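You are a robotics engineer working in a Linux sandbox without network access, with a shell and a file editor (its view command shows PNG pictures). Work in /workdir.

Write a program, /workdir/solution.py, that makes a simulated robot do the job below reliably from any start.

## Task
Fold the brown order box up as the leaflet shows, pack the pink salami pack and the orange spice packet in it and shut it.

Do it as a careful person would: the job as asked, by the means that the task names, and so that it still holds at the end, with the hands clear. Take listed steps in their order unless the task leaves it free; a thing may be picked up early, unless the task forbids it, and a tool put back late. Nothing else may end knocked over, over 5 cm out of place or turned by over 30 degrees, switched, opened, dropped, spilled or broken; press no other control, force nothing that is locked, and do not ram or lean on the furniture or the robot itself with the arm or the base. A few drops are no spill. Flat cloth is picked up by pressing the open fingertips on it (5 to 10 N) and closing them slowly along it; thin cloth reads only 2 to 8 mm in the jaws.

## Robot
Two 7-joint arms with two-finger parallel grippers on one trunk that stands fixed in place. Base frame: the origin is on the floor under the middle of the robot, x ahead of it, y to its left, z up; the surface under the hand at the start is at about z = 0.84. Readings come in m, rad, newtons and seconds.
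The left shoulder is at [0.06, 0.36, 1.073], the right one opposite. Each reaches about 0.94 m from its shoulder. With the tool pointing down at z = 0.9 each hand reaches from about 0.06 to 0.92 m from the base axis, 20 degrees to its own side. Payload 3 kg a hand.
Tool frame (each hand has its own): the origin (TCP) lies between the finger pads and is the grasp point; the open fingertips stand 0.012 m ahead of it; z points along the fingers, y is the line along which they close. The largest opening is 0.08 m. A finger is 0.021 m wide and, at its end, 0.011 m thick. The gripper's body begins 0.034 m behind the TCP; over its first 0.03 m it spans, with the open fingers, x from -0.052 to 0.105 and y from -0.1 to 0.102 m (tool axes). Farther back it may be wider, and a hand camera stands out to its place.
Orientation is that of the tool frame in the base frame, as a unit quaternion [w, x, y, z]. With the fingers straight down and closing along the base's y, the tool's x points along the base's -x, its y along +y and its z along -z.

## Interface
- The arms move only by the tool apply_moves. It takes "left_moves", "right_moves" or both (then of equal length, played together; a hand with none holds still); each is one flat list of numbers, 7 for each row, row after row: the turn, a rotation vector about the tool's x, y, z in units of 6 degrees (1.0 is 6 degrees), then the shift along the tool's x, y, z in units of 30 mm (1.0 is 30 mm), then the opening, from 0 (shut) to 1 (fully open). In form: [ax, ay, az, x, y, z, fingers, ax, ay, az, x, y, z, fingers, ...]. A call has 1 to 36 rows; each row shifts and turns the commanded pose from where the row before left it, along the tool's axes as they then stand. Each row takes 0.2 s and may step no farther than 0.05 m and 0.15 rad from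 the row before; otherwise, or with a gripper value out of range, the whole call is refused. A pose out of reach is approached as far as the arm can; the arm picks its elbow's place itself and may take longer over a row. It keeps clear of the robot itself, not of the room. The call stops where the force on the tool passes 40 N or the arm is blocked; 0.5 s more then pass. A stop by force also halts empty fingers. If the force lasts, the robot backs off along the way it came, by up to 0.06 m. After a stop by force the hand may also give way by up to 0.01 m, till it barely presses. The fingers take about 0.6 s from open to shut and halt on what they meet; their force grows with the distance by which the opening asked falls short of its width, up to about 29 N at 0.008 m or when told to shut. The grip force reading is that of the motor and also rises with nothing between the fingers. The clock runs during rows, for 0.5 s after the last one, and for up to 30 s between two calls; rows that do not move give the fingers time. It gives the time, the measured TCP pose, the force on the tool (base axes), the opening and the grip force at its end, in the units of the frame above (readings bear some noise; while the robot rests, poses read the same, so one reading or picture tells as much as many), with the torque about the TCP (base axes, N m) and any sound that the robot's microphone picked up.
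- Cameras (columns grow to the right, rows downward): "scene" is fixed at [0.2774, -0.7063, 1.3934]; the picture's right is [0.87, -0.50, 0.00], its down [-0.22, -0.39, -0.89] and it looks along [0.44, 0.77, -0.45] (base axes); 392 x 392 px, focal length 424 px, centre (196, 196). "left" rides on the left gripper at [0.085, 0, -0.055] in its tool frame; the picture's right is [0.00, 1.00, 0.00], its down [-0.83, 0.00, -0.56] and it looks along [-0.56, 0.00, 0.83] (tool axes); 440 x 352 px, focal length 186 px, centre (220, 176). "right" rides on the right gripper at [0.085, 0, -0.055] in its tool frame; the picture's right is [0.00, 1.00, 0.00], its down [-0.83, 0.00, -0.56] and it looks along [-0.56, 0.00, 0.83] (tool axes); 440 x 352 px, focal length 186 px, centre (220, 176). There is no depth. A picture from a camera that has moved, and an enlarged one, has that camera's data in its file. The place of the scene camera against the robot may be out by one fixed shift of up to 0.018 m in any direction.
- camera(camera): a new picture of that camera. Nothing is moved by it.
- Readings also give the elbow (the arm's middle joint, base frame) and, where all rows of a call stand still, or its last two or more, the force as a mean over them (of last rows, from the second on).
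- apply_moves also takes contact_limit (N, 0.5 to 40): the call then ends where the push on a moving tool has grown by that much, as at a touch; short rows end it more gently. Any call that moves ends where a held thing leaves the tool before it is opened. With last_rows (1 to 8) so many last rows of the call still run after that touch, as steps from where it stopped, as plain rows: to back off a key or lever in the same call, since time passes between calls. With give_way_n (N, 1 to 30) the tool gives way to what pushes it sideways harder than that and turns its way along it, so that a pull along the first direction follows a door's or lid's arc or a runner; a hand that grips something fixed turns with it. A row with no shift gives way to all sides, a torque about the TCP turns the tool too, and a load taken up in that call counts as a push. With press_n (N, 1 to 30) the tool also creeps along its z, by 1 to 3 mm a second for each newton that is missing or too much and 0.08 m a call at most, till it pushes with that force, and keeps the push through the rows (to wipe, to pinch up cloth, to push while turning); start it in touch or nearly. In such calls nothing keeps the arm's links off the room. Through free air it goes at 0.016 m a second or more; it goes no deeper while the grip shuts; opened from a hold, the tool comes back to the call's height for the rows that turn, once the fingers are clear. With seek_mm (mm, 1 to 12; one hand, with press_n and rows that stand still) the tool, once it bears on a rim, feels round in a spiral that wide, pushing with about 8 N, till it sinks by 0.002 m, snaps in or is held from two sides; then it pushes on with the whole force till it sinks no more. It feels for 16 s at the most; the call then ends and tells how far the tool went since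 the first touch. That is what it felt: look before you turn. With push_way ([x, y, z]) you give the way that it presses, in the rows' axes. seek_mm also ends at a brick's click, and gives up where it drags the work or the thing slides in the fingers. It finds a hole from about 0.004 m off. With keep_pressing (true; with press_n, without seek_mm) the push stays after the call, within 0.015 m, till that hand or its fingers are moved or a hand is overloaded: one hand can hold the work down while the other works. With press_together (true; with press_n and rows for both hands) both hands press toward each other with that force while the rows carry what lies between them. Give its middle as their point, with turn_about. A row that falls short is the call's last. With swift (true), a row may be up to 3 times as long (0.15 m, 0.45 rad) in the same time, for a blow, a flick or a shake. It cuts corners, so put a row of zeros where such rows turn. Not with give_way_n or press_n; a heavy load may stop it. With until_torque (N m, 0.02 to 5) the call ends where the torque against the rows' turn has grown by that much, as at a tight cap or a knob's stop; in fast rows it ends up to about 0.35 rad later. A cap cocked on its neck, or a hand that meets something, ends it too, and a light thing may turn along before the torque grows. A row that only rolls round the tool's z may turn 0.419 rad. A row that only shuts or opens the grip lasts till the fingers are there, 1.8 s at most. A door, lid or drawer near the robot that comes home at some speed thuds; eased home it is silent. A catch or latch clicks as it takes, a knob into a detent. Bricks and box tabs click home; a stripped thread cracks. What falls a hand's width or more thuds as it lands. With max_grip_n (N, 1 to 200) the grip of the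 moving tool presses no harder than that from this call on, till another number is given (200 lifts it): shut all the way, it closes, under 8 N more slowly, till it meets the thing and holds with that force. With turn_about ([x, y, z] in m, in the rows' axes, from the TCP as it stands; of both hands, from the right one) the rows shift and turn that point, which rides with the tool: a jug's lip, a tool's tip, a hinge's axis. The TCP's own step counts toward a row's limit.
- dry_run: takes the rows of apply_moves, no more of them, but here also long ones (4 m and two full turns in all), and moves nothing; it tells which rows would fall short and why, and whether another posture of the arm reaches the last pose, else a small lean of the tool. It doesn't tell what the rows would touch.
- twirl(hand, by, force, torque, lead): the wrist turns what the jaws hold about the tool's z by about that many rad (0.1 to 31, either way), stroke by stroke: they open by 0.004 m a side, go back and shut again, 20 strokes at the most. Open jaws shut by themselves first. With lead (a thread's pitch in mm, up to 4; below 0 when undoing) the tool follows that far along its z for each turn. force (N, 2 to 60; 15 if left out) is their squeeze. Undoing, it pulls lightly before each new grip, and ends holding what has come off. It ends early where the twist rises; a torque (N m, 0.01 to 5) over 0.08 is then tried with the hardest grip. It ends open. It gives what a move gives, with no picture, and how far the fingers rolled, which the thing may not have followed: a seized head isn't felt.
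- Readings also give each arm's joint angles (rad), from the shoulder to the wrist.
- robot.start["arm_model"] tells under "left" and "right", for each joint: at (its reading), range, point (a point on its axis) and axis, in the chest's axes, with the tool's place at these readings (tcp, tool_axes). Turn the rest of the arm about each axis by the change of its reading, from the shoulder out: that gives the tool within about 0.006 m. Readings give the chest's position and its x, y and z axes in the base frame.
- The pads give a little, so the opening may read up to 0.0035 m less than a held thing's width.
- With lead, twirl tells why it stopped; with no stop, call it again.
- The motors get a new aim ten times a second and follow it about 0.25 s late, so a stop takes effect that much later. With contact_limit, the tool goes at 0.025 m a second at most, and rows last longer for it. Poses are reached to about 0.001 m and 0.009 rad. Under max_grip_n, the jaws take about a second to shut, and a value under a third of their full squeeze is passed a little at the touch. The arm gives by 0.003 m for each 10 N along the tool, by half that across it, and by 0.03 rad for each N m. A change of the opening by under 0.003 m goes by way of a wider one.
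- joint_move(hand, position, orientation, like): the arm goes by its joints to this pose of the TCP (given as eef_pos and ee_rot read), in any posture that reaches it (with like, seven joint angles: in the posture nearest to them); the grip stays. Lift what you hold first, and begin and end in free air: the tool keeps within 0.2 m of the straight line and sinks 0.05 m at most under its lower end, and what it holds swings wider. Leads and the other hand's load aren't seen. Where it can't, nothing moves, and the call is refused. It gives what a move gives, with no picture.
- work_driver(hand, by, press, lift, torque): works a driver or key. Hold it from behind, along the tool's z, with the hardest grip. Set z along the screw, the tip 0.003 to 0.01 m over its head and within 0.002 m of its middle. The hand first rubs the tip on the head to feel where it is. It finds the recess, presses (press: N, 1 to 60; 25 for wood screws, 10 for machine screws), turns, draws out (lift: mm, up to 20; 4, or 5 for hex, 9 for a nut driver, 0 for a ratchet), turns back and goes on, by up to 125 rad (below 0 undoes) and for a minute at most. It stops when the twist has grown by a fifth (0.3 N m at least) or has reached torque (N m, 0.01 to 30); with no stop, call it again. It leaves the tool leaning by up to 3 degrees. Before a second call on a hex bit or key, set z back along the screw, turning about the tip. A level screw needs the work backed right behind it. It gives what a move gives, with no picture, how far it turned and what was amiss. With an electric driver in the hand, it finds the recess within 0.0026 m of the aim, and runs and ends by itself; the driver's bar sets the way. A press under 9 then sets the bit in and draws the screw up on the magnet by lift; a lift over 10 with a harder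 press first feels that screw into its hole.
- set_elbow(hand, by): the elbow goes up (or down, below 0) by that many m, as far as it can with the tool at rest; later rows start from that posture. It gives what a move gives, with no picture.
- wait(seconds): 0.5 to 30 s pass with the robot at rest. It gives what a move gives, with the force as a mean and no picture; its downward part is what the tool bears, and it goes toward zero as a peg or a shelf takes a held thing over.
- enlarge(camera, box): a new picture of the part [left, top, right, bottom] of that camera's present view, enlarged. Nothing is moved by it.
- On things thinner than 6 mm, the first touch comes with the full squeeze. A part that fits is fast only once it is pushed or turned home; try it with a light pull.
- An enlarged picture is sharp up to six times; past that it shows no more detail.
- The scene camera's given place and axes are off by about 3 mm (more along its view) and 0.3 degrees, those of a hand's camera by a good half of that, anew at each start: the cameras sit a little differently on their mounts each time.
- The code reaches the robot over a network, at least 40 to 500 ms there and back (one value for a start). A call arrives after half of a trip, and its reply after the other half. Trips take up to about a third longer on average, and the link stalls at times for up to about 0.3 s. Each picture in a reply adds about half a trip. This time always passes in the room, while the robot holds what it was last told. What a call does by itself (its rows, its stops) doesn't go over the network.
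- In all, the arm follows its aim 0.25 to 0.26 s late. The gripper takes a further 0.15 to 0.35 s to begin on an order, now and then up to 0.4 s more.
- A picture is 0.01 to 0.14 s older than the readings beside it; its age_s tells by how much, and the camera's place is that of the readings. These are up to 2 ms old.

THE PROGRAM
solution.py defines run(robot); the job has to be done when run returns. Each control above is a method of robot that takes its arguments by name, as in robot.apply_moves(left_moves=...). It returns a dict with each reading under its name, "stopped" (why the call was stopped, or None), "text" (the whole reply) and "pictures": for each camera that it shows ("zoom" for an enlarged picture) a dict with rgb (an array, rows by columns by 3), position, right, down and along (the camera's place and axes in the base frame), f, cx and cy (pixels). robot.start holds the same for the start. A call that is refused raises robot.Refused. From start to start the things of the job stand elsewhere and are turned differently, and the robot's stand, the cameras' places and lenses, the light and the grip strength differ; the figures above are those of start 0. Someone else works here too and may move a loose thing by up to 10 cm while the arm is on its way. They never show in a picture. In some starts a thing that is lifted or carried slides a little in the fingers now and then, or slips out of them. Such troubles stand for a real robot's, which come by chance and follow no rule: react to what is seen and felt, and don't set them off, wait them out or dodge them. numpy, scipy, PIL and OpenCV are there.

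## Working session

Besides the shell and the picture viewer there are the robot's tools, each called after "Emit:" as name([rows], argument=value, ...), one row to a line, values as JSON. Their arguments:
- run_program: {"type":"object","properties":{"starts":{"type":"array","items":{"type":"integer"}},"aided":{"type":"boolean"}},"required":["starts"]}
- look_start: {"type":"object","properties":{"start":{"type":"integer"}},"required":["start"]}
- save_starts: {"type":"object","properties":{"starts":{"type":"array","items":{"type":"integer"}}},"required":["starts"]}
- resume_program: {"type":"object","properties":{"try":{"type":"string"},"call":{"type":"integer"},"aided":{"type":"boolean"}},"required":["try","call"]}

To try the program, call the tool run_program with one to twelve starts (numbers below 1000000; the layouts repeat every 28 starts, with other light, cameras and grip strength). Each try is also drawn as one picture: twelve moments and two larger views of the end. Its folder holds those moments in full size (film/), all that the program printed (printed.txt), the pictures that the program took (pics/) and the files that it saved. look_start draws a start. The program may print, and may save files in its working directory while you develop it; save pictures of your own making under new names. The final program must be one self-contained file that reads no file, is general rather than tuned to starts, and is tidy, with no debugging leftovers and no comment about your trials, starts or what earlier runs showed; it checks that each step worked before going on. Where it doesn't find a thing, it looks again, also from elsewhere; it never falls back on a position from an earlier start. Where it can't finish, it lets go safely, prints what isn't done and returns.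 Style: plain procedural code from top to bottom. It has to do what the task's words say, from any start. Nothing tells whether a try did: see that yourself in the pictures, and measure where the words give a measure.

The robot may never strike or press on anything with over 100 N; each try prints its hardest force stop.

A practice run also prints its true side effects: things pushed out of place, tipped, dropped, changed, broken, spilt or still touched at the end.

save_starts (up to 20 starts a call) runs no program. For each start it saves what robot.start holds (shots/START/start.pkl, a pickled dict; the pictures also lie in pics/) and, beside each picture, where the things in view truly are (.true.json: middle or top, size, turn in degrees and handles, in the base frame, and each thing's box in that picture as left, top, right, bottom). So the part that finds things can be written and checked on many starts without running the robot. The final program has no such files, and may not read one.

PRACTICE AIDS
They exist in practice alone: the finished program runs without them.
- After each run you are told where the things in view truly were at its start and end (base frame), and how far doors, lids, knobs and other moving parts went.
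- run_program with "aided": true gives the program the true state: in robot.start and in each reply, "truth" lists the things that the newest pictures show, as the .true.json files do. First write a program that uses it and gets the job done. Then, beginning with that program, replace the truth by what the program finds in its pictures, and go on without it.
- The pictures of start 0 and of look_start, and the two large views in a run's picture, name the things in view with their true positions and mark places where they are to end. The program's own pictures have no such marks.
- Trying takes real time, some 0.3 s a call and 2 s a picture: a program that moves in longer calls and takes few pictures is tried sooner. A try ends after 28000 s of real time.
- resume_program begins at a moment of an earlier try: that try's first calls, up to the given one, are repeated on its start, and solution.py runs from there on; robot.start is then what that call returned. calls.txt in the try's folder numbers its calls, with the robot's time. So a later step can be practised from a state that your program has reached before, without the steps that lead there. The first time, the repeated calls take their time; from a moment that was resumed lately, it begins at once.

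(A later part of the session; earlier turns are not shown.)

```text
truly, at the start (base frame, m): brown order box middle [0.67, 0.27, 0.841], turned -74.0 degrees; pink salami pack middle [0.677, -0.068, 0.853], turned -94.0 degrees; brown order box inside top [0.674, 0.271, 0.843], turned -74.0 degrees; orange spice packet middle [0.758, -0.084, 0.852], turned -103.0 degrees; small steel tray middle [0.717, -0.073, 0.846], turned -98.0 degrees; brown order box left front ear middle [0.569, 0.351, 0.841], turned to -0.0 degrees (shut 90.0, open 0.0); brown order box left outer wall middle [0.638, 0.385, 0.841], turned to -0.0 degrees (shut 90.0, open 0.0); brown order box front wall middle [0.596, 0.25, 0.841], turned to 0.0 degrees (shut 90.0, open 0.0); brown order box left wall top middle [0.628, 0.417, 0.841], turned to -0.0 degrees (shut 90.0, open 0.0); brown order box left inner wall middle [0.619, 0.449, 0.841], turned to -0.0 degrees (shut 90.0, open 0.0); order box leaflet middle [0.927, -0.115, 0.973], turned -90.0 degrees; brown order box right inner wall middle [0.72, 0.092, 0.841], turned to -0.0 degrees (shut 90.0, open 0.0); brown order box left back ear middle [0.714, 0.392, 0.841], turned to 0.0 degrees (shut 90.0, open 0.0); brown order box right wall top middle [0.711, 0.123, 0.841], turned to -0.0 degrees (shut 90.0, open 0.0); brown order box right front ear middle [0.626, 0.149, 0.841], turned to -0.0 degrees (shut 90.0, open 0.0); brown order box back wall middle [0.744, 0.291, 0.841], turned to -0.0 degrees (shut 90.0, open 0.0)
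truly, at the end (base frame, m): brown order box middle [0.61, 0.161, 0.841], turned -88.0 degrees; brown order box left wall top middle [0.607, 0.246, 0.903], turned to 87.9 degrees (shut 90.0, open 0.0); brown order box right wall top middle [0.614, 0.075, 0.903], turned to 87.7 degrees (shut 90.0, open 0.0); brown order box left outer wall middle [0.607, 0.249, 0.872], turned to 89.5 degrees (shut 90.0, open 0.0); brown order box right outer wall middle [0.614, 0.072, 0.872], turned to 89.5 degrees (shut 90.0, open 0.0); brown order box left inner wall middle [0.608, 0.242, 0.873], turned to 91.4 degrees (shut 90.0, open 0.0); brown order box right inner wall middle [0.613, 0.079, 0.873], turned to 91.6 degrees (shut 90.0, open 0.0); small steel tray middle [0.717, -0.073, 0.846], turned -98.0 degrees; brown order box lid middle [0.613, 0.161, 0.9], turned to 93.6 degrees (shut 90.0, open 0.0); brown order box front wall middle [0.565, 0.159, 0.872], turned to 91.2 degrees (shut 90.0, open 0.0); order box leaflet middle [0.927, -0.115, 0.973], turned -90.0 degrees
truly, parts that move: brown order box left front ear turns from 90 (shut) to 0 (open) degrees: -0 at the start, -28.4 to 166.1 on the way, 89.4 at the end; brown order box left outer wall turns from 90 (shut) to 0 (open) degrees: -0 at the start, -1.5 to 90.4 on the way, 89.5 at the end; brown order box front wall turns from 90 (shut) to 0 (open) degrees: 0 at the start, -0.6 to 149.9 on the way, 91.2 at the end; brown order box left wall top turns from 90 (shut) to 0 (open) degrees: -0 at the start, -0.1 to 91 on the way, 87.9 at the end; brown order box left inner wall turns from 90 (shut) to 0 (open) degrees: -0 at the start, -0.1 to 111.5 on the way, 91.4 at the end; brown order box right inner wall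 turns from 90 (shut) to 0 (open) degrees: -0 at the start, -0 to 111.2 on the way, 91.6 at the end; brown order box left back ear turns from 90 (shut) to 0 (open) degrees: 0 at the start, -3.2 to 163.8 on the way, 89.3 at the end; brown order box right wall top turns from 90 (shut) to 0 (open) degrees: -0 at the start, -0 to 92.3 on the way, 87.7 at the end
The box is folded, packed and shut.

start 8: the program ran to its end; ended at 1129 s after 839 calls; force stops 0; side effects: none; picture: runs/069_start8/film.png
truly, at the start (base frame, m): brown order box middle [0.749, 0.277, 0.841], turned 37.0 degrees; pink salami pack middle [0.674, -0.105, 0.853], turned 50.0 degrees; brown order box inside top [0.747, 0.28, 0.843], turned 37.0 degrees; orange spice packet middle [0.618, -0.045, 0.852], turned 41.0 degrees; brown order box left lid wing middle [0.578, 0.338, 0.841], turned to 0.0 degrees (shut 90.0, open 0.0); brown order box tuck flap middle [0.614, 0.456, 0.841], turned to -0.0 degrees (shut 90.0, open 0.0); brown order box lid middle [0.657, 0.398, 0.841], turned to -0.0 degrees (shut 90.0, open 0.0); brown order box left back ear middle [0.62, 0.274, 0.841], turned to 0.0 degrees (shut 90.0, open 0.0); small steel tray middle [0.645, -0.077, 0.846], turned 46.0 degrees; order box leaflet middle [0.877, -0.065, 0.973], turned -90.0 degrees; brown order box back wall middle [0.703, 0.338, 0.841], turned to -0.0 degrees (shut 90.0, open 0.0); brown order box left outer wall middle [0.654, 0.205, 0.841], turned to -0.0 degrees (shut 90.0, open 0.0); brown order box left wall top middle [0.627, 0.185, 0.841], turned to -0.0 degrees (shut 90.0, open 0.0); brown order box right lid wing middle [0.737, 0.457, 0.841], turned to 0.0 degrees (shut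 90.0, open 0.0); brown order box left inner wall middle [0.6, 0.165, 0.841], turned to -0.0 degrees (shut 90.0, open 0.0); brown order box right back ear middle [0.787, 0.4, 0.841], turned to 0.0 degrees (shut 90.0, open 0.0)
truly, at the end (base frame, m): brown order box middle [0.577, 0.219, 0.841], turned -88.0 degrees; brown order box right wall top middle [0.581, 0.134, 0.902], turned to 91.0 degrees (shut 90.0, open 0.0); brown order box left wall top middle [0.574, 0.304, 0.902], turned to 91.4 degrees (shut 90.0, open 0.0); brown order box right outer wall middle [0.581, 0.131, 0.872], turned to 89.5 degrees (shut 90.0, open 0.0); brown order box left outer wall middle [0.574, 0.308, 0.872], turned to 89.5 degrees (shut 90.0, open 0.0); brown order box right inner wall middle [0.581, 0.138, 0.873], turned to 88.3 degrees (shut 90.0, open 0.0); brown order box left inner wall middle [0.574, 0.3, 0.873], turned to 87.9 degrees (shut 90.0, open 0.0); small steel tray middle [0.645, -0.077, 0.846], turned 46.0 degrees; brown order box lid middle [0.58, 0.219, 0.9], turned to 93.5 degrees (shut 90.0, open 0.0); brown order box front wall middle [0.532, 0.217, 0.872], turned to 91.2 degrees (shut 90.0, open 0.0); order box leaflet middle [0.877, -0.065, 0.973], turned -90.0 degrees
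truly, parts that move: brown order box left lid wing turns from 90 (shut) to 0 (open) degrees: 0 at the start, -0.1 to 172 on the way, 92.6 at the end; brown order box tuck flap turns from 90 (shut) to 0 (open) degrees: -0 at the start, -6.2 to 111.8 on the way, 85.9 at the end; brown order box lid turns from 90 (shut) to 0 (open) degrees: -0 at the start, -95.8 to 93.5 on the way, 93.5 at the end; brown order box left back ear turns from 90 (shut) to 0 (open) degrees: 0 at the start, -3.7 to 159.3 on the way, 89.3 at the end; brown order box back wall turns from 90 (shut) to 0 (open) degrees: -0 at the start, -0 to 138.2 on the way, 89.4 at the end; brown order box left outer wall turns from 90 (shut) to 0 (open) degrees: -0 at the start, -1.4 to 90.4 on the way, 89.5 at the end; brown order box left wall top turns from 90 (shut) to 0 (open) degrees: -0 at the start, -0.1 to 94.7 on the way, 91.4 at the end; brown order box right lid wing turns from 90 (shut) to 0 (open) degrees: 0 at the start, -0.8 to 172 on the way, 92.9 at the end
The box is folded, packed and shut.

start 14: the program ran to its end; ended at 852 s after 830 calls; force stops 0; side effects: none; picture: runs/069_start14/film.png
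truly, at the start (base frame, m): brown order box middle [0.607, 0.181, 0.841], turned -86.0 degrees; pink salami pack middle [0.621, -0.201, 0.853], turned -22.0 degrees; brown order box inside top [0.611, 0.181, 0.843], turned -86.0 degrees; orange spice packet middle [0.662, -0.13, 0.852], turned -31.0 degrees; small steel tray middle [0.639, -0.165, 0.846], turned -26.0 degrees; brown order box right inner wall middle [0.619, -0.004, 0.841], turned to -0.0 degrees (shut 90.0, open 0.0); brown order box right wall top middle [0.617, 0.028, 0.841], turned to -0.0 degrees (shut 90.0, open 0.0); brown order box right front ear middle [0.539, 0.071, 0.841], turned to -0.0 degrees (shut 90.0, open 0.0); brown order box left front ear middle [0.525, 0.281, 0.841], turned to -0.0 degrees (shut 90.0, open 0.0); brown order box right outer wall middle [0.615, 0.062, 0.841], turned to -0.0 degrees (shut 90.0, open 0.0); brown order box left outer wall middle [0.599, 0.3, 0.841], turned to -0.0 degrees (shut 90.0, open 0.0); brown order box front wall middle [0.531, 0.176, 0.841], turned to 0.0 degrees (shut 90.0, open 0.0); brown order box left wall top middle [0.597, 0.334, 0.841], turned to -0.0 degrees (shut 90.0, open 0.0); brown order box left inner wall middle [0.595, 0.366, 0.841], turned to -0.0 degrees (shut 90.0, open 0.0); brown order box right back ear middle [0.689, 0.081, 0.841], turned to 0.0 degrees (shut 90.0, open 0.0); brown order box left back ear middle [0.676, 0.291, 0.841], turned to 0.0 degrees (shut 90.0, open 0.0)
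truly, at the end (base frame, m): brown order box middle [0.587, 0.177, 0.841], turned -90.0 degrees; brown order box left wall top middle [0.587, 0.262, 0.903], turned to 88.9 degrees (shut 90.0, open 0.0); brown order box right wall top middle [0.588, 0.091, 0.903], turned to 89.5 degrees (shut 90.0, open 0.0); brown order box left outer wall middle [0.587, 0.265, 0.872], turned to 89.5 degrees (shut 90.0, open 0.0); brown order box right outer wall middle [0.588, 0.088, 0.872], turned to 89.5 degrees (shut 90.0, open 0.0); brown order box left inner wall middle [0.587, 0.258, 0.873], turned to 90.5 degrees (shut 90.0, open 0.0); brown order box right inner wall middle [0.588, 0.095, 0.873], turned to 89.8 degrees (shut 90.0, open 0.0); brown order box lid middle [0.589, 0.177, 0.9], turned to 93.2 degrees (shut 90.0, open 0.0); small steel tray middle [0.639, -0.165, 0.846], turned -26.0 degrees; brown order box front wall middle [0.541, 0.177, 0.872], turned to 90.8 degrees (shut 90.0, open 0.0); order box leaflet middle [0.873, -0.154, 0.973], turned -89.0 degrees
truly, parts that move: brown order box right inner wall turns from 90 (shut) to 0 (open) degrees: -0 at the start, -0 to 110.3 on the way, 89.8 at the end; brown order box right wall top turns from 90 (shut) to 0 (open) degrees: -0 at the start, -0.1 to 93.1 on the way, 89.5 at the end; brown order box right front ear turns from 90 (shut) to 0 (open) degrees: -0 at the start, -29.9 to 161.8 on the way, 89.3 at the end; brown order box left front ear turns from 90 (shut) to 0 (open) degrees: -0 at the start, -29.9 to 161.6 on the way, 89.4 at the end; brown order box right outer wall turns from 90 (shut) to 0 (open) degrees: -0 at the start, -0.2 to 90.4 on the way, 89.5 at the end; brown order box left outer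 wall turns from 90 (shut) to 0 (open) degrees: -0 at the start, -1.4 to 90.4 on the way, 89.5 at the end; brown order box front wall turns from 90 (shut) to 0 (open) degrees: 0 at the start, -0.1 to 150.4 on the way, 90.8 at the end; brown order box left wall top turns from 90 (shut) to 0 (open) degrees: -0 at the start, -0 to 93 on the way, 88.9 at the end
The box is folded, packed and shut.
```

```bash
cd /workdir; for s in 3 11 15 18 27 25 10 0 6 7 8 14; do echo "-- $s"; grep -E "JAMTEST end|== extra" runs/069_start$s/log.txt | head; grep -n -i -E "force|overload" runs/069_start$s/log.txt | grep -i stop | head -5; sed -n '/== extra/,$p' runs/069_start$s/log.txt | wc -l; done; cat dev/sec.sh dev/sum.sh
```

```text
-- 3
JAMTEST end 0 8.6
== extra
5
-- 11
JAMTEST end 0 9.0
== extra
5
-- 15
JAMTEST end 0 8.9
== extra
4
-- 18
JAMTEST end 0 8.9
== extra
4
-- 27
JAMTEST end 0 8.5
== extra
73: 142 ease_off:541 R -30,8,7.7 F0,0,1 w4.9  | BW=11 | box -1,0,-0 !! ['stopped in row 1 (right hand): the force on the tool passed its limit at 40 N (the readings are from after the stop); the commanded pose is now the measured one']
5
-- 25
JAMTEST end 0 8.7
== extra
129: 254 fold_front_wall:980 L -20,-99,39.8 F1,0,-1 w4.1  | FW=44 BW=65 LBE=-1 RBE=-1 RWT=1 | box 0,2,0 !! ['stopped in row 2 (left hand): the force on the tool passed its limit at 40 N (the readings are from after the stop); the commanded pose is now the measured one']
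5
-- 10
JAMTEST end 2 8.6
== extra
4
-- 0
JAMTEST end 0 8.8
== extra
5
-- 6
JAMTEST end 0 8.6
== extra
121: 238 fold_front_wall:980 L -20,-96,38.2 F-1,-1,1 w4.8  | FW=45 BW=65 LFE=-1 LBE=-1 RBE=-1 RWT=1 | box 1,5,-1 !! ['stopped in row 3 (left hand): the force on the tool passed its limit at 40 N (the readings are from after the stop); the commanded pose is now the measured one']
4
-- 7
JAMTEST end 0 8.7
== extra
125: 246 fold_front_wall:980 L -20,-98,38.2 F0,0,0 w3.2  | FW=45 BW=66 LBE=-1 RBE=-1 RWT=1 | box -1,3,-1 !! ['stopped in row 2 (left hand): the force on the tool passed its limit at 40 N (the readings are from after the stop); the commanded pose is now the measured one']
4
-- 8
JAMTEST end 0 8.9
== extra
4
-- 14
JAMTEST end 0 8.7
== extra
5
# sec.sh RUN START FROM TO [q] : log lines of calls FROM..TO (joints only with q)
awk -v a=$3 -v b=$4 '{ if ($1 ~ /^[0-9]+$/) n=$1+0; if (n>=a && n<=b) print }' /workdir/runs/$(printf %03d $1)_start$2/log.txt | sed -E "s/the force on the tool passed its limit/FORCE/; s/\(the readings are from after the stop\)//; s/; the commanded pose.*//; s/ cov[0-9.]+ mis/ m/; s/ [0-9.]+s \|\|/ ||/; s/ \| box -?0,-?0,-?0$//; $([ -z "$5" ] && echo 's/ q[-0-9.,]+ / /')" | cut -c1-210
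# sum.sh RUN : summary of each start of a run
for d in /workdir/runs/$(printf %03d $1)_*; do echo "#### $(basename $d)"; grep -E "^==|PRINT|!!|REFUSED|Error|FIT${2}" $d/log.txt | sed -E 's/ q[-0-9.,]+ / /; s/ cov[0-9.]+ mis/ m/; s/ [0-9.]+s \|\|/ ||/' | cut -c1-${3:-200}; done
```

```bash
cd /workdir; cat dev/p1_model.py dev/p2_vision.py
```

```text
"""Fold the order box, pack the salami and the spice packet in it, and shut it.

Lengths are in mm, angles in degrees, forces in N. The box frame has its origin on the counter
under the middle of the box's base; u runs to the right, v toward the lid and z up. A hand pose
is (place, axes, opening) in the robot's base frame.
"""
import re
from contextlib import suppress

import cv2
import numpy as np
from scipy.spatial.transform import Rotation

LEFT, RIGHT = -1, 1
BOTH = (LEFT, RIGHT)
NAME = {LEFT: 'left', RIGHT: 'right'}
SHOULDER = {LEFT: np.array([60., 360.]), RIGHT: np.array([60., -360.])}
SHOULDER_HEIGHT = 1073.
CAMERA_PLACE = np.array([85., 0., -55.])
UP = np.array([0., 0., 1.])
CARD = 3.0
NARROW = 4      # the opening of fingers that push as one
FLANK = 13      # how far their outer faces then are from the middle
PACKETS = {'salami pack': (110, 48), 'spice packet': (85, 46)}
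PACKET_TOP = 21

# For pushing the flat blank, places in the plane are complex numbers.
BLANK_MIDDLE, BLANK_RADIUS = 50j, 120.      # of the blank's friction on the counter
PUSH_EDGES, PUSH_WAYS = np.array([(side * u + v * 1j, side * du + dv * 1j) for side in BOTH for u, v, du, dv in (
    (40, 251, 0, -1), (72, 215, -1, 0), (128, 160, -1, 0), (108, 179, -0.33, -0.94), (127.5, -72, -1, 0),
    (65, -107.5, 0, 1), (216, -24, -1, 0), (216, 24, -1, 0), (198, 42, 0, -1), (198, -42, 0, 1),
    (160, 44, 0, -1), (160, -44, 0, 1))]).T
PUSH_LENGTHS = np.array([0, 6, 12, 20, 30, 45, 60, 80, 100, 125, 150])

state = {}      # the box's place and crease angles, and the errors of the cameras' mounts
scene = {}      # the counter, the tray and the leaflet
reading = {}    # the robot's newest readings
aim = {}        # the pose that each hand was last told to take
pressing = {}   # the force with which a hand keeps bearing down
sounds = []     # all that the microphone has heard
done = set()    # the parts of the job that have been checked


class Failed(Exception):
    """A step did not have the effect that it should."""


def require(condition, trouble):
    if not condition:
        raise Failed(trouble)


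# ---------------------------------------------------------------- geometry

def cos(angle):
    return np.cos(np.radians(angle))


def sin(angle):
    return np.sin(np.radians(angle))


def unit(angle):
    return np.exp(1j * np.radians(angle))


def bearing(vector):
    return np.degrees(np.arctan2(vector[1], vector[0]))


def turned(spin):
    """The rotation matrix of a rotation vector."""
    return cv2.Rodrigues(np.radians(np.array(spin, float)))[0]


def rot_x(angle):
    return turned([angle, 0, 0])


def rot_y(angle):
    return turned([0, angle, 0])


def rot_z(angle):
    return turned([0, 0, angle])


def spin_between(axes, other_axes):
    return Rotation.from_matrix(axes.T @ other_axes).as_rotvec(degrees=True)


def tool(azimuth, lean=0):
    """Tool axes with the fingers down and the camera toward `azimuth`, leaning toward the camera."""
    return rot_z(azimuth) @ np.diag([1., -1., -1.]) @ rot_y(-lean)


def box_origin():
    return np.array([state['x'], state['y'], scene['height']])


def to_box(point):
    return (point - box_origin()) @ rot_z(state['yaw'])


def put(point, axes, opening=NARROW, spot=(0, 0, 12)):
    """The pose that brings `spot` of the tool (the fingertips) to `point` of the box frame."""
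    frame = rot_z(state['yaw'])
    return box_origin() + frame @ point - frame @ axes @ spot, frame @ axes, opening


def backed_off(pose, distance, rise=0):
    place, axes, opening = pose
    return place - distance * axes[:, 2] + rise * UP, axes, opening


def shifted(hand, shift):
    """The hand's present aim, shifted along the box's axes."""
    place, axes, opening = aim[hand]
    return place + rot_z(state['yaw']) @ shift, axes, opening


# ---------------------------------------------------------------- the box

def mirrored(half):
    return half + [(-u, v) for u, v in half[::-1]]


def make_panels():
    """For each panel of the blank: its parent, a point and the axis of its crease, and its outline."""
    ear = [(85, 49.5), (124, 49.5), (127.5, 53), (127.5, 88.5), (102, 103.5), (85, 104.5)]
    wing = [(77, 109), (90, 112), (100, 117), (110, 125), (120, 136), (128, 147), (128, 172), (77, 190)]
    tuck = [(72, 197), (72, 229), (70.3, 237.4), (65.6, 244.6), (58.4, 249.3), (50, 251)]
    inner = [(156.1, 44), (216, 41.5), (216, 10), (219, 9), (219, -9), (216, -10), (216, -41.5), (156.1, -44)]
    panels = {
        'base': (None, (0, 0), (0, 0), mirrored([(88.3, -46.4), (88.3, 46.4)])),
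        'front wall': ('base', (0, -46.4), (-1, 0), mirrored([(85, -46.4), (85, -107.5), (12, -107.5), (7, -100)])),
        'back wall': ('base', (0, 46.4), (1, 0), mirrored([(85, 46.4), (85, 107.3)])),
        'lid': ('back wall', (0, 107.3), (1, 0), mirrored([(77, 107.3), (77, 197)])),
        'tuck': ('lid', (0, 197), (1, 0), mirrored(tuck))}
    for side in BOTH:
        for name, parent, crease, outline in (
                ('front ear', 'front wall', 84.9, [(u, -v) for u, v in ear]),
                ('back ear', 'back wall', 84.9, ear),
                ('wing', 'lid', 77, wing),
                ('outer wall', 'base', 88.3, [(88.3, 48), (149.3, 48), (149.3, -48), (88.3, -48)]),
                ('wall top', ('outer wall', side), 149.3, [(149.3, 48), (156.1, 44), (156.1, -44), (149.3, -48)]),
                ('inner wall', ('wall top', side), 156.1, inner)):
            panels[name, side] = (parent, (side * crease, 0), (0, -side), [(side * u, v) for u, v in outline])
    return panels


def make_rim():
    """Points along all panels' outlines: their panel's number, their place and the outline's direction."""
    numbers, places, directions = [], [], []
    for number, (_, _, _, outline) in enumerate(PANELS.values()):
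        corners = np.c_[outline, np.zeros(len(outline))]
        for start, end in zip(corners, np.roll(corners, -1, 0)):
            length = np.linalg.norm(end - start)
            for along in np.arange(2.5, length - 2, 4):
                numbers.append(number)
                places.append(start + (end - start) * along / length)
                directions.append((end - start) / length)
    return np.array(numbers), np.array(places), np.array(directions)


PANELS = make_panels()
CREASES = [name for name in PANELS if name != 'base']
RIM_PANEL, RIM_PLACE, RIM_DIRECTION = make_rim()


def panel_frames(guess):
    """For each panel the rotation and the shift that take points of the flat blank into the base frame."""
    frames = {'base': (rot_z(guess['yaw']), np.array([guess['x'], guess['y'], scene['height']]))}
    for name in CREASES:
        parent, crease, axis, _ = PANELS[name]
        axes, origin = frames[parent]
        fold = turned(guess[name] * np.array([*axis, 0]))
        pivot = np.array([*crease, CARD / 2])
        frames[name] = (axes @ fold, origin + axes @ (pivot - fold @ pivot))
    return frames


def card_point(name, u, v):
    """Where a point of a panel now is, in the box frame."""
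    axes, origin = panel_frames(state)[name]
    return to_box(origin + axes @ [u, v, CARD / 2])


def lid_elevation():
    """The angle at which the lid rises from straight back: 90 when upright, 180 when shut."""
    return state['back wall'] + state['lid']


def lid_hinge(back_wall):
    return np.array([0, 46.4 + 61 * cos(back_wall), 1.5 + 61 * sin(back_wall)])


# ---------------------------------------------------------------- pictures

def colour_shares(rgb):
    """The shares of red, green and blue in each pixel, with the picture's colour cast taken out."""
    pixels = cv2.GaussianBlur(rgb.astype(np.float32), (0, 0), 0.6) + 2
    shares = pixels / pixels.sum(2, keepdims=True)
    grey = np.full(3, 1 / 3)
    for limit in (0.07, 0.03):
        grey = np.median(shares[np.abs(shares - grey).max(2) < limit], axis=0)
    pixels /= 3 * grey.astype(np.float32)
    return pixels, pixels / pixels.sum(2, keepdims=True)


def closed(mask):
    return cv2.morphologyEx(mask.astype(np.uint8), cv2.MORPH_CLOSE, np.ones((5, 5), np.uint8))


def with_warm_holes(mask, tint):
    """The mask of the card, with the print on it and the packets in it."""
    count, holes, stats, _ = cv2.connectedComponentsWithStats(1 - mask, connectivity=4)
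    area = stats[:, cv2.CC_STAT_AREA]
    warm = np.bincount(holes.ravel(), tint.ravel(), count) > 25 * area
    return mask | (warm & (area < mask.size / 10))[holes]


def make_view(picture, hand):
    """A picture with its camera's data, and its masks of the card and of the two packets."""
    pixels, shares = colour_shares(picture['rgb'])
    red, green, blue = np.moveaxis(shares, 2, 0)
    warmth = red - blue
    hue = (green - blue) / np.maximum(warmth, 1e-3)
    tint = pixels[..., 0] - pixels[..., 2]
    brown = (warmth > 0.085) & (warmth < 0.36) & (hue > 0.3) & (hue < 0.85)
    orange = (((warmth > 0.36) & (tint > 45)) | ((warmth > 0.22) & (tint > 115))) & (hue > 0.2) & (hue < 0.8)
    pink = (pixels[..., 0] - pixels[..., 1] > 33) & (red - green < 0.25) & (hue < 0.15)
    card = brown & (1 - cv2.dilate(closed(orange), np.ones((5, 5), np.uint8)))
    return {'hand': hand, 'place': np.array(picture['position']) * 1000,
            'axes': np.array([picture['right'], picture['down'], picture['along']]).T,
            'focal': picture['f'], 'centre': np.array([picture['cx'], picture['cy']]) - 0.5,
            'tint': tint, 'card': with_warm_holes(card, tint), 'salami pack': closed(pink), 'spice packet': closed(orange)}


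def camera_frame(view, guess):
    error = [guess['mount', view['hand'], k] for k in range(6)]
    return view['place'] + view['axes'] @ error[:3], view['axes'] @ turned(error[3:])


def project(view, points, guess):
    place, axes = camera_frame(view, guess)
    local = (points - place) @ axes
    return view['centre'] + view['focal'] * local[..., :2] / np.maximum(local[..., 2:], 20)


def unproject(view, pixels, height):
    """The places of pixels on the level plane `height` above the counter."""
    place, axes = camera_frame(view, state)
    rays = np.c_[(pixels - view['centre']) / view['focal'], np.ones(len(pixels))] @ axes.T
    return place + rays * (scene['height'] + height - place[2]) / np.minimum(rays[:, 2:], -0.05)


def sample(image, pixels):
    pixels = pixels.astype(np.float32)
    return cv2.remap(image, pixels[..., 0], pixels[..., 1], cv2.INTER_LINEAR, borderMode=cv2.BORDER_REPLICATE)


def blobs(mask, least=30):
    """The pixels of each patch of a mask, the largest patch first."""
    count, labels, stats, _ = cv2.connectedComponentsWithStats(mask)
    order = sorted(range(1, count), key=lambda k: -stats[k, cv2.CC_STAT_AREA])
    return [np.argwhere(labels == k)[:, ::-1] for k in order if stats[k, cv2.CC_STAT_AREA] >= least]


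def silhouette(view, guess):
    """The mask that the box would give in a view."""
    mask = np.zeros_like(view['card'])
    for name, (axes, origin) in panel_frames(guess).items():
        outline = PANELS[name][3]
        for face in (0, CARD):
            corners = project(view, np.c_[outline, np.full(len(outline), face)] @ axes.T + origin, guess)
            cv2.fillPoly(mask, [np.round(corners * 8).astype(np.int32)], 1, shift=3)
    return mask


def mismatch(views, guess):
    """The pixels in which the pictures differ from the guessed box, as a share of the box's."""
    masks = [silhouette(view, guess) for view in views]
    wrong = sum(np.count_nonzero(mask != view['card']) for mask, view in zip(masks, views))
    return wrong / max(1, sum(np.count_nonzero(view['card']) for view in views))


def covered(views):
    """The share of the box's silhouette in which the pictures do show card."""
    masks = [silhouette(view, state) for view in views]
    shown = sum(np.count_nonzero(mask & view['card']) for mask, view in zip(masks, views))
    return shown / max(1, sum(np.count_nonzero(mask) for mask in masks))


def rim_points(guess, chosen, places):
    axes, origins = (np.array(part)[RIM_PANEL[chosen]] for part in zip(*panel_frames(guess).values()))
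    return np.einsum('nij,nj->ni', axes, places) + origins


def match_edges(view, reach):
    """Pair points on the silhouette's border with the card's nearest edge in the picture."""
    chosen = np.tile(np.arange(len(RIM_PANEL)), 2)
    lower, upper, ahead = (project(view, rim_points(state, chosen, RIM_PLACE[chosen] + step), state)
                           for step in (0, CARD * UP, RIM_DIRECTION[chosen]))
    normal = (ahead - lower)[:, ::-1] * [1, -1] * np.repeat([[1], [-1]], len(RIM_PANEL), 0)
    normal /= np.linalg.norm(normal, axis=1, keepdims=True) + 1e-9
    on_top = np.sum((upper - lower) * normal, axis=1) > 0
    pixel = np.where(on_top[:, None], upper, lower)
    places = RIM_PLACE[chosen] + np.outer(on_top, CARD * UP)

    beyond = pixel[:, None] + normal[:, None] * np.array([[2], [3.5], [5]])
    in_sight = np.all((pixel > 4) & (pixel < np.array(view['card'].shape[::-1]) - 5), axis=1)
    border = in_sight & ~sample(silhouette(view, state), beyond).any(1)

    steps = np.arange(-reach - 2, reach + 2.1, 0.5)
    card = sample(view['card'], pixel[:, None] + normal[:, None] * steps[:, None]) > 0
    ends = card[:, 1:-4] & card[:, 2:-3] & ~card[:, 3:-2] & ~card[:, 5:]
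    offset = steps[2:-3][np.argmin(np.where(ends, np.abs(steps[2:-3]), np.inf), axis=1)]

    steps = np.arange(-2.5, 2.6, 0.5)
    tint = sample(view['tint'], pixel[:, None] + normal[:, None] * (offset[:, None] + steps)[..., None])
    fall = np.maximum(-np.diff(tint), 0) ** 2 + 1e-9
    offset = offset + fall @ (steps[1:] - 0.25) / fall.sum(1)
    keep = border & ends.any(1)
    return chosen[keep], places[keep], normal[keep], (pixel + normal * offset[:, None])[keep]


def edge_errors(views, matches, guess):
    return np.concatenate([
        np.sum((project(view, rim_points(guess, chosen, places), guess) - seen) * normal, axis=1) + guess['blur']
        for view, (chosen, places, normal, seen) in zip(views, matches)])


def within_limits(guess):
    """Once both side walls are locked, the front and the back wall have little play."""
    if any(('inner wall', side) not in done for side in BOTH):
        return guess
    return {**guess, **{name: np.clip(guess[name], 80, 92) for name in ('front wall', 'back wall')}}


def fit_edges(views, spreads, reaches=(16, 12, 8, 5, 4, 3, 2, 2)):
    """Move the entries of the state that `spreads` names till the box's outline lies on the edges seen."""
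    keys, spread = list(spreads), np.array(list(spreads.values()), float)
    start = np.array([state[key] for key in keys])
    for reach in reaches:
        matches = [match_edges(view, reach) for view in views]
        errors = edge_errors(views, matches, state)
        require(len(errors) > 40, 'the box is not in sight')
        slopes = np.array([edge_errors(views, matches, {**state, key: state[key] + 0.05}) - errors
                           for key in keys]).T / 0.05
        now = np.array([state[key] for key in keys])
        change = np.zeros(len(keys))
        for _ in range(4):
            weighted = slopes.T / (1 + ((errors + slopes @ change) / (0.25 * reach)) ** 2) ** 2
            change = np.linalg.solve(weighted @ slopes + np.diag(spread ** -2),
                                     (start - now) * spread ** -2 - weighted @ errors)
        state.update(within_limits({**state, **dict(zip(keys, now + change))}))


def search_place(views, turns):
    """Find the box anew, wherever the largest patch of card is."""
    patches = blobs(views[0]['card'], 500)
    require(patches, 'the box is not in sight')
    middle = unproject(views[0], patches[0], 10).mean(0)
    guesses = [dict(state)]
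    for turn in turns:
        guess = {**state, 'x': middle[0], 'y': middle[1], 'yaw': state['yaw'] + turn}
        for _ in range(3):
            pixels = np.argwhere(silhouette(views[0], guess))[:, ::-1]
            if len(pixels):
                shift = middle - unproject(views[0], pixels, 10).mean(0)
                guess.update(x=guess['x'] + shift[0], y=guess['y'] + shift[1])
        guesses.append(guess)
    state.update(min(guesses, key=lambda guess: mismatch(views, guess)))


def search_folds(views):
    """Try other angles of the back wall, lid and tuck, each with and without taking the next panel along."""
    for creases in 2 * [('back wall',), ('back wall', 'lid'), ('lid',), ('lid', 'tuck'), ('tuck',)]:
        def bent(change):
            return within_limits({**state, **{name: state[name] + sign * change for name, sign in zip(creases, (1, -1))}})

        state.update(bent(min(range(-32, 33, 4), key=lambda change: mismatch(views, bent(change)) + 6e-4 * abs(change))))


def fit_folds(views, expected, before):
    """Fit the box to the pictures from about its present place; gives the mismatch that is left."""
    for name, angle in expected.items():
        angles = np.arange(min(angle, before[name]) - 12, max(angle, before[name]) + 13, 4)
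        state[name] = min(angles, key=lambda a: mismatch(views, {**state, name: a}) + 5e-5 * abs(a - angle))
    if state['back wall'] > 30:
        search_folds(views)
    loose = [name for name in CREASES if state[name] != 0 and name not in done]
    fit_edges(views, {'x': 20, 'y': 20, 'yaw': 10, **dict.fromkeys(loose, 4)})
    return mismatch(views, state)


def fit_box(views, expected):
    """Measure the box's place and folds; `expected` holds the angles that the last step should have left."""
    before, fits = dict(state), []
    state.update(expected)
    in_doubt = covered(views) < 0.8
    with suppress(Failed):
        fits.append((fit_folds(views, expected, before), dict(state)))
    if in_doubt or not fits:
        state.update({**before, **expected})
        search_place(views, range(-30, 31, 6))
        fits.append((fit_folds(views, expected, before) + 0.01, dict(state)))
    state.update(min(fits, key=lambda fit: fit[0])[1])
    require(covered(views) > 0.6, 'the box does not look as it should')


def find_packets(view):
    """For each packet in a view, the middle of its top and the bearing of its long side."""
    found = {}
    for name, (length, width) in PACKETS.items():
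        for pixels in blobs(view[name]):
            points = unproject(view, pixels, PACKET_TOP)[:, :2].astype(np.float32)
            middle, sides, angle = cv2.minAreaRect(points)
            filled = cv2.contourArea(cv2.convexHull(points)) > 0.8 * sides[0] * sides[1]
            near = np.linalg.norm(middle - view['place'][:2]) < 400
            if near and filled and abs(max(sides) - length) < 14 and abs(min(sides) - width) < 16:
                found.setdefault(name, (np.array(middle), (angle + 90 * (sides[1] > sides[0]) - 20) % 180 - 160))
    return found
```

```bash
cd /workdir; cat dev/p3_motion.py
```

```text
# ---------------------------------------------------------------- moving the hands

def note(reply):
    """Keep a reply's readings and sounds."""
    for hand in BOTH:
        name = NAME[hand]
        if name + '_eef_pos' in reply:
            w, x, y, z = reply[name + '_ee_rot']
            reading[hand] = {'place': np.array(reply[name + '_eef_pos']) * 1000,
                             'axes': Rotation.from_quat([x, y, z, w]).as_matrix(),
                             'opening': reply[name + '_gripper_width'] * 1000,
                             'joints': reply.get(name + '_joint angles'),
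                             'force': np.array(reply.get(name + '_mean force', reply[name + '_ft_force']))}
    sounds.extend(line for line in reply['text'].split('\n') if line.startswith('heard'))
    return reply


def resync(hand):
    """Take the hand's aim from its readings; under load the arm stands short of its aim."""
    now = reading[hand]
    give = now['force'] * [0.15, 0.15, 0.4] if np.linalg.norm(now['force']) > 3 else 0
    aim[hand] = (now['place'] - give, now['axes'], aim[hand][2])


def move(robot, hand, *poses, step=30, swing=7, slack=12, again=True, **options):
    """Take a hand through poses, in straight rows of at most `step` mm and `swing` degrees.

    With a contact limit among the options, it tells whether the hand touched something.
    After a mere jolt, or when card has slid out from between open fingers, it goes on once, more slowly.
    """
    pressing.pop(hand, None)
    rows, goals = [], []
    for number, (place, axes, opening) in enumerate(poses):
        start, start_axes, _ = aim[hand]
        spin = spin_between(start_axes, axes)
        count = int(np.ceil(max(1, np.linalg.norm(place - start) / step, np.linalg.norm(spin) / swing)))
        for k in range(count):
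            shift = (place - start) / count @ start_axes @ turned(spin * k / count)
            rows.append([*spin / count / 6, *shift / 30, opening / 80])
            goals.append(number)
        aim[hand] = (place, axes, opening)
    for first in range(0, len(rows), 36):
        numbers = [float(number) for row in rows[first:first + 36] for number in row]
        reply = note(robot.apply_moves(**{NAME[hand] + '_moves': numbers}, **options))
        if reply['stopped']:
            break
    miss = np.linalg.norm(reading[hand]['place'] - aim[hand][0])
    short = 'out of reach' in reply['text']
    if reply['stopped'] or short:
        resync(hand)
    elif 'press_n' in options:
        axes = aim[hand][1]
        resync(hand)
        aim[hand] = (aim[hand][0], axes, aim[hand][2])
    elif miss > 2 and np.linalg.norm(reading[hand]['force']) < 2.5:
        resync(hand)
    if reply['stopped'] and 'contact_limit' in options:
        return True
    harmless = 'limit at 4[01] N|held thing left' if aim[hand][2] > NARROW else 'limit at 4[01] N'
    halt = re.search(rf'row (\d+) .{NAME[hand]}.*({harmless})', reply['stopped'] or '')
    if halt and again:
        if -hand in pressing:
            resync(-hand)
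            bear_down(robot, -hand, pressing[-hand])
        rest = poses[goals[first + int(halt[1]) - 1]:]
        return move(robot, hand, *rest, step=step / 2, swing=swing, slack=slack, again=False, **options)
    require(not reply['stopped'], f"the {NAME[hand]} hand was stopped: {reply['stopped']}")
    require(not short or miss < slack, f'the {NAME[hand]} hand cannot reach its place')
    return False


def sink_to(robot, hand, pose):
    """Come down to a pose just over the counter, in steps that take out what the arm misses it by."""
    for _ in range(4):
        resync(hand)
        above = reading[hand]['place'][2] - pose[0][2]
        if above < 0.45:
            break
        move(robot, hand, backed_off(pose, 0, 0.3 * above - 0.2))


def swing_to(robot, hand, pose, posture):
    """Go to a pose by the joints, in the arm's posture that is nearest to the given one."""
    x, y, z, w = Rotation.from_matrix(pose[1]).as_quat().tolist()
    note(robot.joint_move(hand=NAME[hand], position=(pose[0] / 1000).tolist(), orientation=[w, x, y, z], like=posture))
    resync(hand)


def grip(robot, hand, opening, **options):
    move(robot, hand, (*aim[hand][:2], opening), **options)


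def push(robot, hand, force, way, *poses, **options):
    """Run through poses, or stand, while pushing steadily along `way` of the box frame."""
    way = (rot_z(state['yaw']) @ way @ aim[hand][1]).tolist()
    move(robot, hand, *(poses or [aim[hand]] * 8), press_n=force, push_way=way, **options)


def push_till_felt(robot, hand, force, way, **options):
    for _ in range(4):
        push(robot, hand, force, way, **options)
        if -reading[hand]['force'] @ rot_z(state['yaw']) @ way > 0.6 * force:
            return
    raise Failed(f'the {NAME[hand]} hand did not meet the card')


def bear_down(robot, hand, force):
    """Press down, and keep pressing while the other hand works."""
    push_till_felt(robot, hand, force, -UP, keep_pressing=True)
    pressing[hand] = force


def ease_off(robot, hand):
    resync(hand)
    move(robot, hand, (reading[hand]['place'], *aim[hand][1:]))


def pinch(robot, hand, what):
    grip(robot, hand, 0, max_grip_n=200)
    require(0.8 < reading[hand]['opening'] < 6, f'the {NAME[hand]} hand did not get hold of the {what}')


def carry(robot, hand, goal):
    """Slide the box, which the hand holds, to a goal (x, y, yaw) on the counter."""
    place, axes, opening = aim[hand]
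    point, axes = to_box(place), rot_z(-state['yaw']) @ axes
    state.update(zip(('x', 'y', 'yaw'), goal))
    move(robot, hand, put(point, axes, opening, (0, 0, 0)), step=10, swing=3.5)


# ---------------------------------------------------------------- looking

def view_pose(target, azimuth, distance, height):
    """The pose whose camera has `target` in the clear part of its picture, from that side and height."""
    eye = target + [distance * cos(azimuth), distance * sin(azimuth), height]
    axes = tool(azimuth, bearing([height, distance]) - 20)
    return eye - axes @ CAMERA_PLACE, axes, 80


def go_near(robot, hand, pose):
    """Take a free hand to a high pose, or as near to it as the arm reaches with ease, in a plain posture."""
    place, axes, opening = pose
    across, aside, along = (place - [*SHOULDER[hand], SHOULDER_HEIGHT]) @ axes - [0, 0, 210]
    too_far = max(0, np.hypot(np.hypot(across, aside) - 88, along) - 660)
    inward = axes @ [across, aside, along] / np.linalg.norm([across, aside, along]) * [1, 1, 0]
    resync(hand)
    move(robot, hand, (place - too_far * inward, axes, opening), step=45, swing=8, slack=60)
    joints = reading[hand]['joints']
    if abs(joints[0]) > 0.6 or abs(joints[2]) > 1.5 or joints[5] < 0.3:
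        slew = hand * np.radians(bearing((place - 210 * axes[:, 2])[:2] - SHOULDER[hand]))
        roll = (slew - hand * np.radians(bearing(axes[:, 1]) - 90) + np.pi) % (2 * np.pi) - np.pi
        with suppress(robot.Refused):
            swing_to(robot, hand, aim[hand], [float(slew / 2), 0.1, float(slew / 2), joints[3], 0, 1.3, float(roll)])


def take_view(robot, hand, pose=None):
    if pose is not None:
        go_near(robot, hand, pose)
    return make_view(note(robot.camera(camera=NAME[hand]))['pictures'][NAME[hand]], hand)


def watch_pose(hand, height=320):
    """Where a hand waits, high on its own side of the box, with the whole box in sight."""
    return view_pose(put([0, 20, 60], np.eye(3), spot=(0, 0, 0))[0], state['yaw'] + 90 - 90 * hand, 280, height)


def park(robot, hand):
    """Take a hand out of the other one's way, to before its own shoulder."""
    go_near(robot, hand, (np.array([*SHOULDER[hand] * [1, 1.45] + [370, 0], scene['height'] + 300]), tool(180), 80))


def look(robot, hands, expected=None, height=320):
    """Withdraw the given hands and measure the box with their cameras."""
    fit_box([take_view(robot, hand, watch_pose(hand, height)) for hand in hands], expected or {})


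def blank_middle():
    return put([0, BLANK_MIDDLE.imag, 0], np.eye(3), spot=(0, 0, 0))[0]


def look_at_blank(robot):
    views = [take_view(robot, LEFT, view_pose(blank_middle(), 180 + scene['bearing'], 150, 380))]
    search_place(views, range(-60, 61, 6))
    fit_box(views, {})


def find_blank(robot):
    """Find the flat blank: from where the hands stand, else from above several places."""
    tries = [(LEFT, None), (RIGHT, None)]
    tries += [(LEFT, view_pose(np.array([x, y, scene['height']]), 180, 150, 400))
              for x, y in ((650, 250), (650, 0), (600, 500), (350, 650))]
    for hand, pose in tries:
        try:
            views = [take_view(robot, hand, pose)]
            search_place(views, range(-180, 180, 8))
            fit_edges(views, {'x': 30, 'y': 30, 'yaw': 10})
            if covered(views) > 0.85:
                return
        except Failed:
            continue
    raise Failed('the flat box was not found')


def search_packet(robot, name):
    """Look down on where a packet was last seen, then about the right of the box; gives the packets seen with it."""
    places = [scene[name]] if name in scene else []
    places += [box_origin()[:2] + rot_z(scene['bearing'])[:2, :2] @ shift
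               for shift in ((0, -380), (0, -520), (0, -220), (0, -80))]
    for place in places:
        found = find_packets(take_view(robot, RIGHT, view_pose(np.array([*place, scene['height']]), 200, 60, 320)))
        if name in found:
            return found
    raise Failed(f'the {name} was not found')


def feel_counter_top(robot):
    axes = rot_z(-state['yaw']) @ tool(180)
    move(robot, LEFT, put([-30, 0, 60], axes), put([-30, 0, 15], axes), step=45)
    push_till_felt(robot, LEFT, 6, -UP)
    scene['height'] = reading[LEFT]['place'][2] - 12 - CARD
    move(robot, LEFT, shifted(LEFT, [0, 0, 100]))


def feel_counter_edge(robot, hand, target):
    """Where the counter's edge crosses the line from the robot to a place on the counter."""
    way = np.array([*target, 0]) / np.linalg.norm(target)
    axes = tool(bearing(-way))
    start = way * max(440, np.linalg.norm(target) - 260) + (scene['height'] + 12) * UP
    move(robot, hand, (start + 110 * UP, axes, NARROW), (start + 15 * UP, axes, NARROW), step=45)
    require(not move(robot, hand, (start - 10 * UP, axes, NARROW), contact_limit=8), 'the counter is too near')
    require(move(robot, hand, (start - 10 * UP + 220 * way, axes, NARROW), contact_limit=8), 'the counter is too far')
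    push_till_felt(robot, hand, 5, way @ rot_z(state['yaw']))
    touch = reading[hand]['place'] + 8 * way
    move(robot, hand, (touch - 30 * way, axes, NARROW), (touch - 30 * way + 200 * UP, axes, NARROW), step=45)
    return touch[:2]


def find_leaflet(robot, tray):
    """The near left corner of the leaflet, which stands behind the tray and is known by its brown drawings."""
    frame = rot_z(scene['bearing'])
    view = take_view(robot, RIGHT, view_pose(np.array([*tray, scene['height']]) + frame @ [90, 30, 0], 180, 170, 330))
    box_mask = cv2.dilate(silhouette(view, state), np.ones((11, 11), np.uint8))
    drawings = [unproject(view, pixels, 0) @ frame for pixels in blobs(view['card'] & ~box_mask, 150)]
    low = [p for p in drawings if 230 < p[:, 0].min() - scene['edge'] < 340 and p[:, 1].max() < scene['tray'][1] + 330]
    if not low:
        return np.array([scene['edge'] + 240, scene['tray'][1] + 300])
    leftmost = max(low, key=lambda p: p[:, 1].max())
    return np.array([leftmost[:, 0].min() - 35, leftmost[:, 1].max() + 25])


def survey(robot):
    """Find the blank, the packets on their tray, the counter's top and edge, and the leaflet."""
    find_blank(robot)
    found = find_packets(take_view(robot, RIGHT))
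    for name in PACKETS:
        if name not in found:
            found.update(search_packet(robot, name))
        scene[name] = found[name][0]
    tray = np.mean([scene[name] for name in PACKETS], axis=0)
    park(robot, RIGHT)
    look_at_blank(robot)
    feel_counter_top(robot)
    left = feel_counter_edge(robot, LEFT, 0.8 * box_origin()[:2] + 0.2 * tray)
    park(robot, LEFT)
    right = feel_counter_edge(robot, RIGHT, tray)
    scene['bearing'] = bearing(left - right) - 90
    frame = rot_z(scene['bearing'])[:2, :2]
    scene['edge'], scene['tray'] = left @ frame[:, 0], tray @ frame
    scene['leaflet'] = find_leaflet(robot, tray)
    park(robot, RIGHT)


def calibrate(robot):
    """Measure how the cameras sit on the hands, from views of the flat blank from several sides."""
    views = []
    for hand, distance, azimuths in ((RIGHT, 230, (215, 255, 295)), (LEFT, 150, (225, 160, 95))):
        park(robot, -hand)
        for azimuth in azimuths:
            views.append(take_view(robot, hand, view_pose(blank_middle(), azimuth + scene['bearing'], distance, 330)))
    go_near(robot, LEFT, watch_pose(LEFT))
    mounts = {('mount', hand, k): 2.5 if k < 3 else 0.3 for hand in BOTH for k in range(6)}
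    fit_edges(views, {'x': 20, 'y': 20, 'yaw': 10, 'blur': 1, **mounts})
    require(covered(views) > 0.8, 'the flat box does not look as it should')
```

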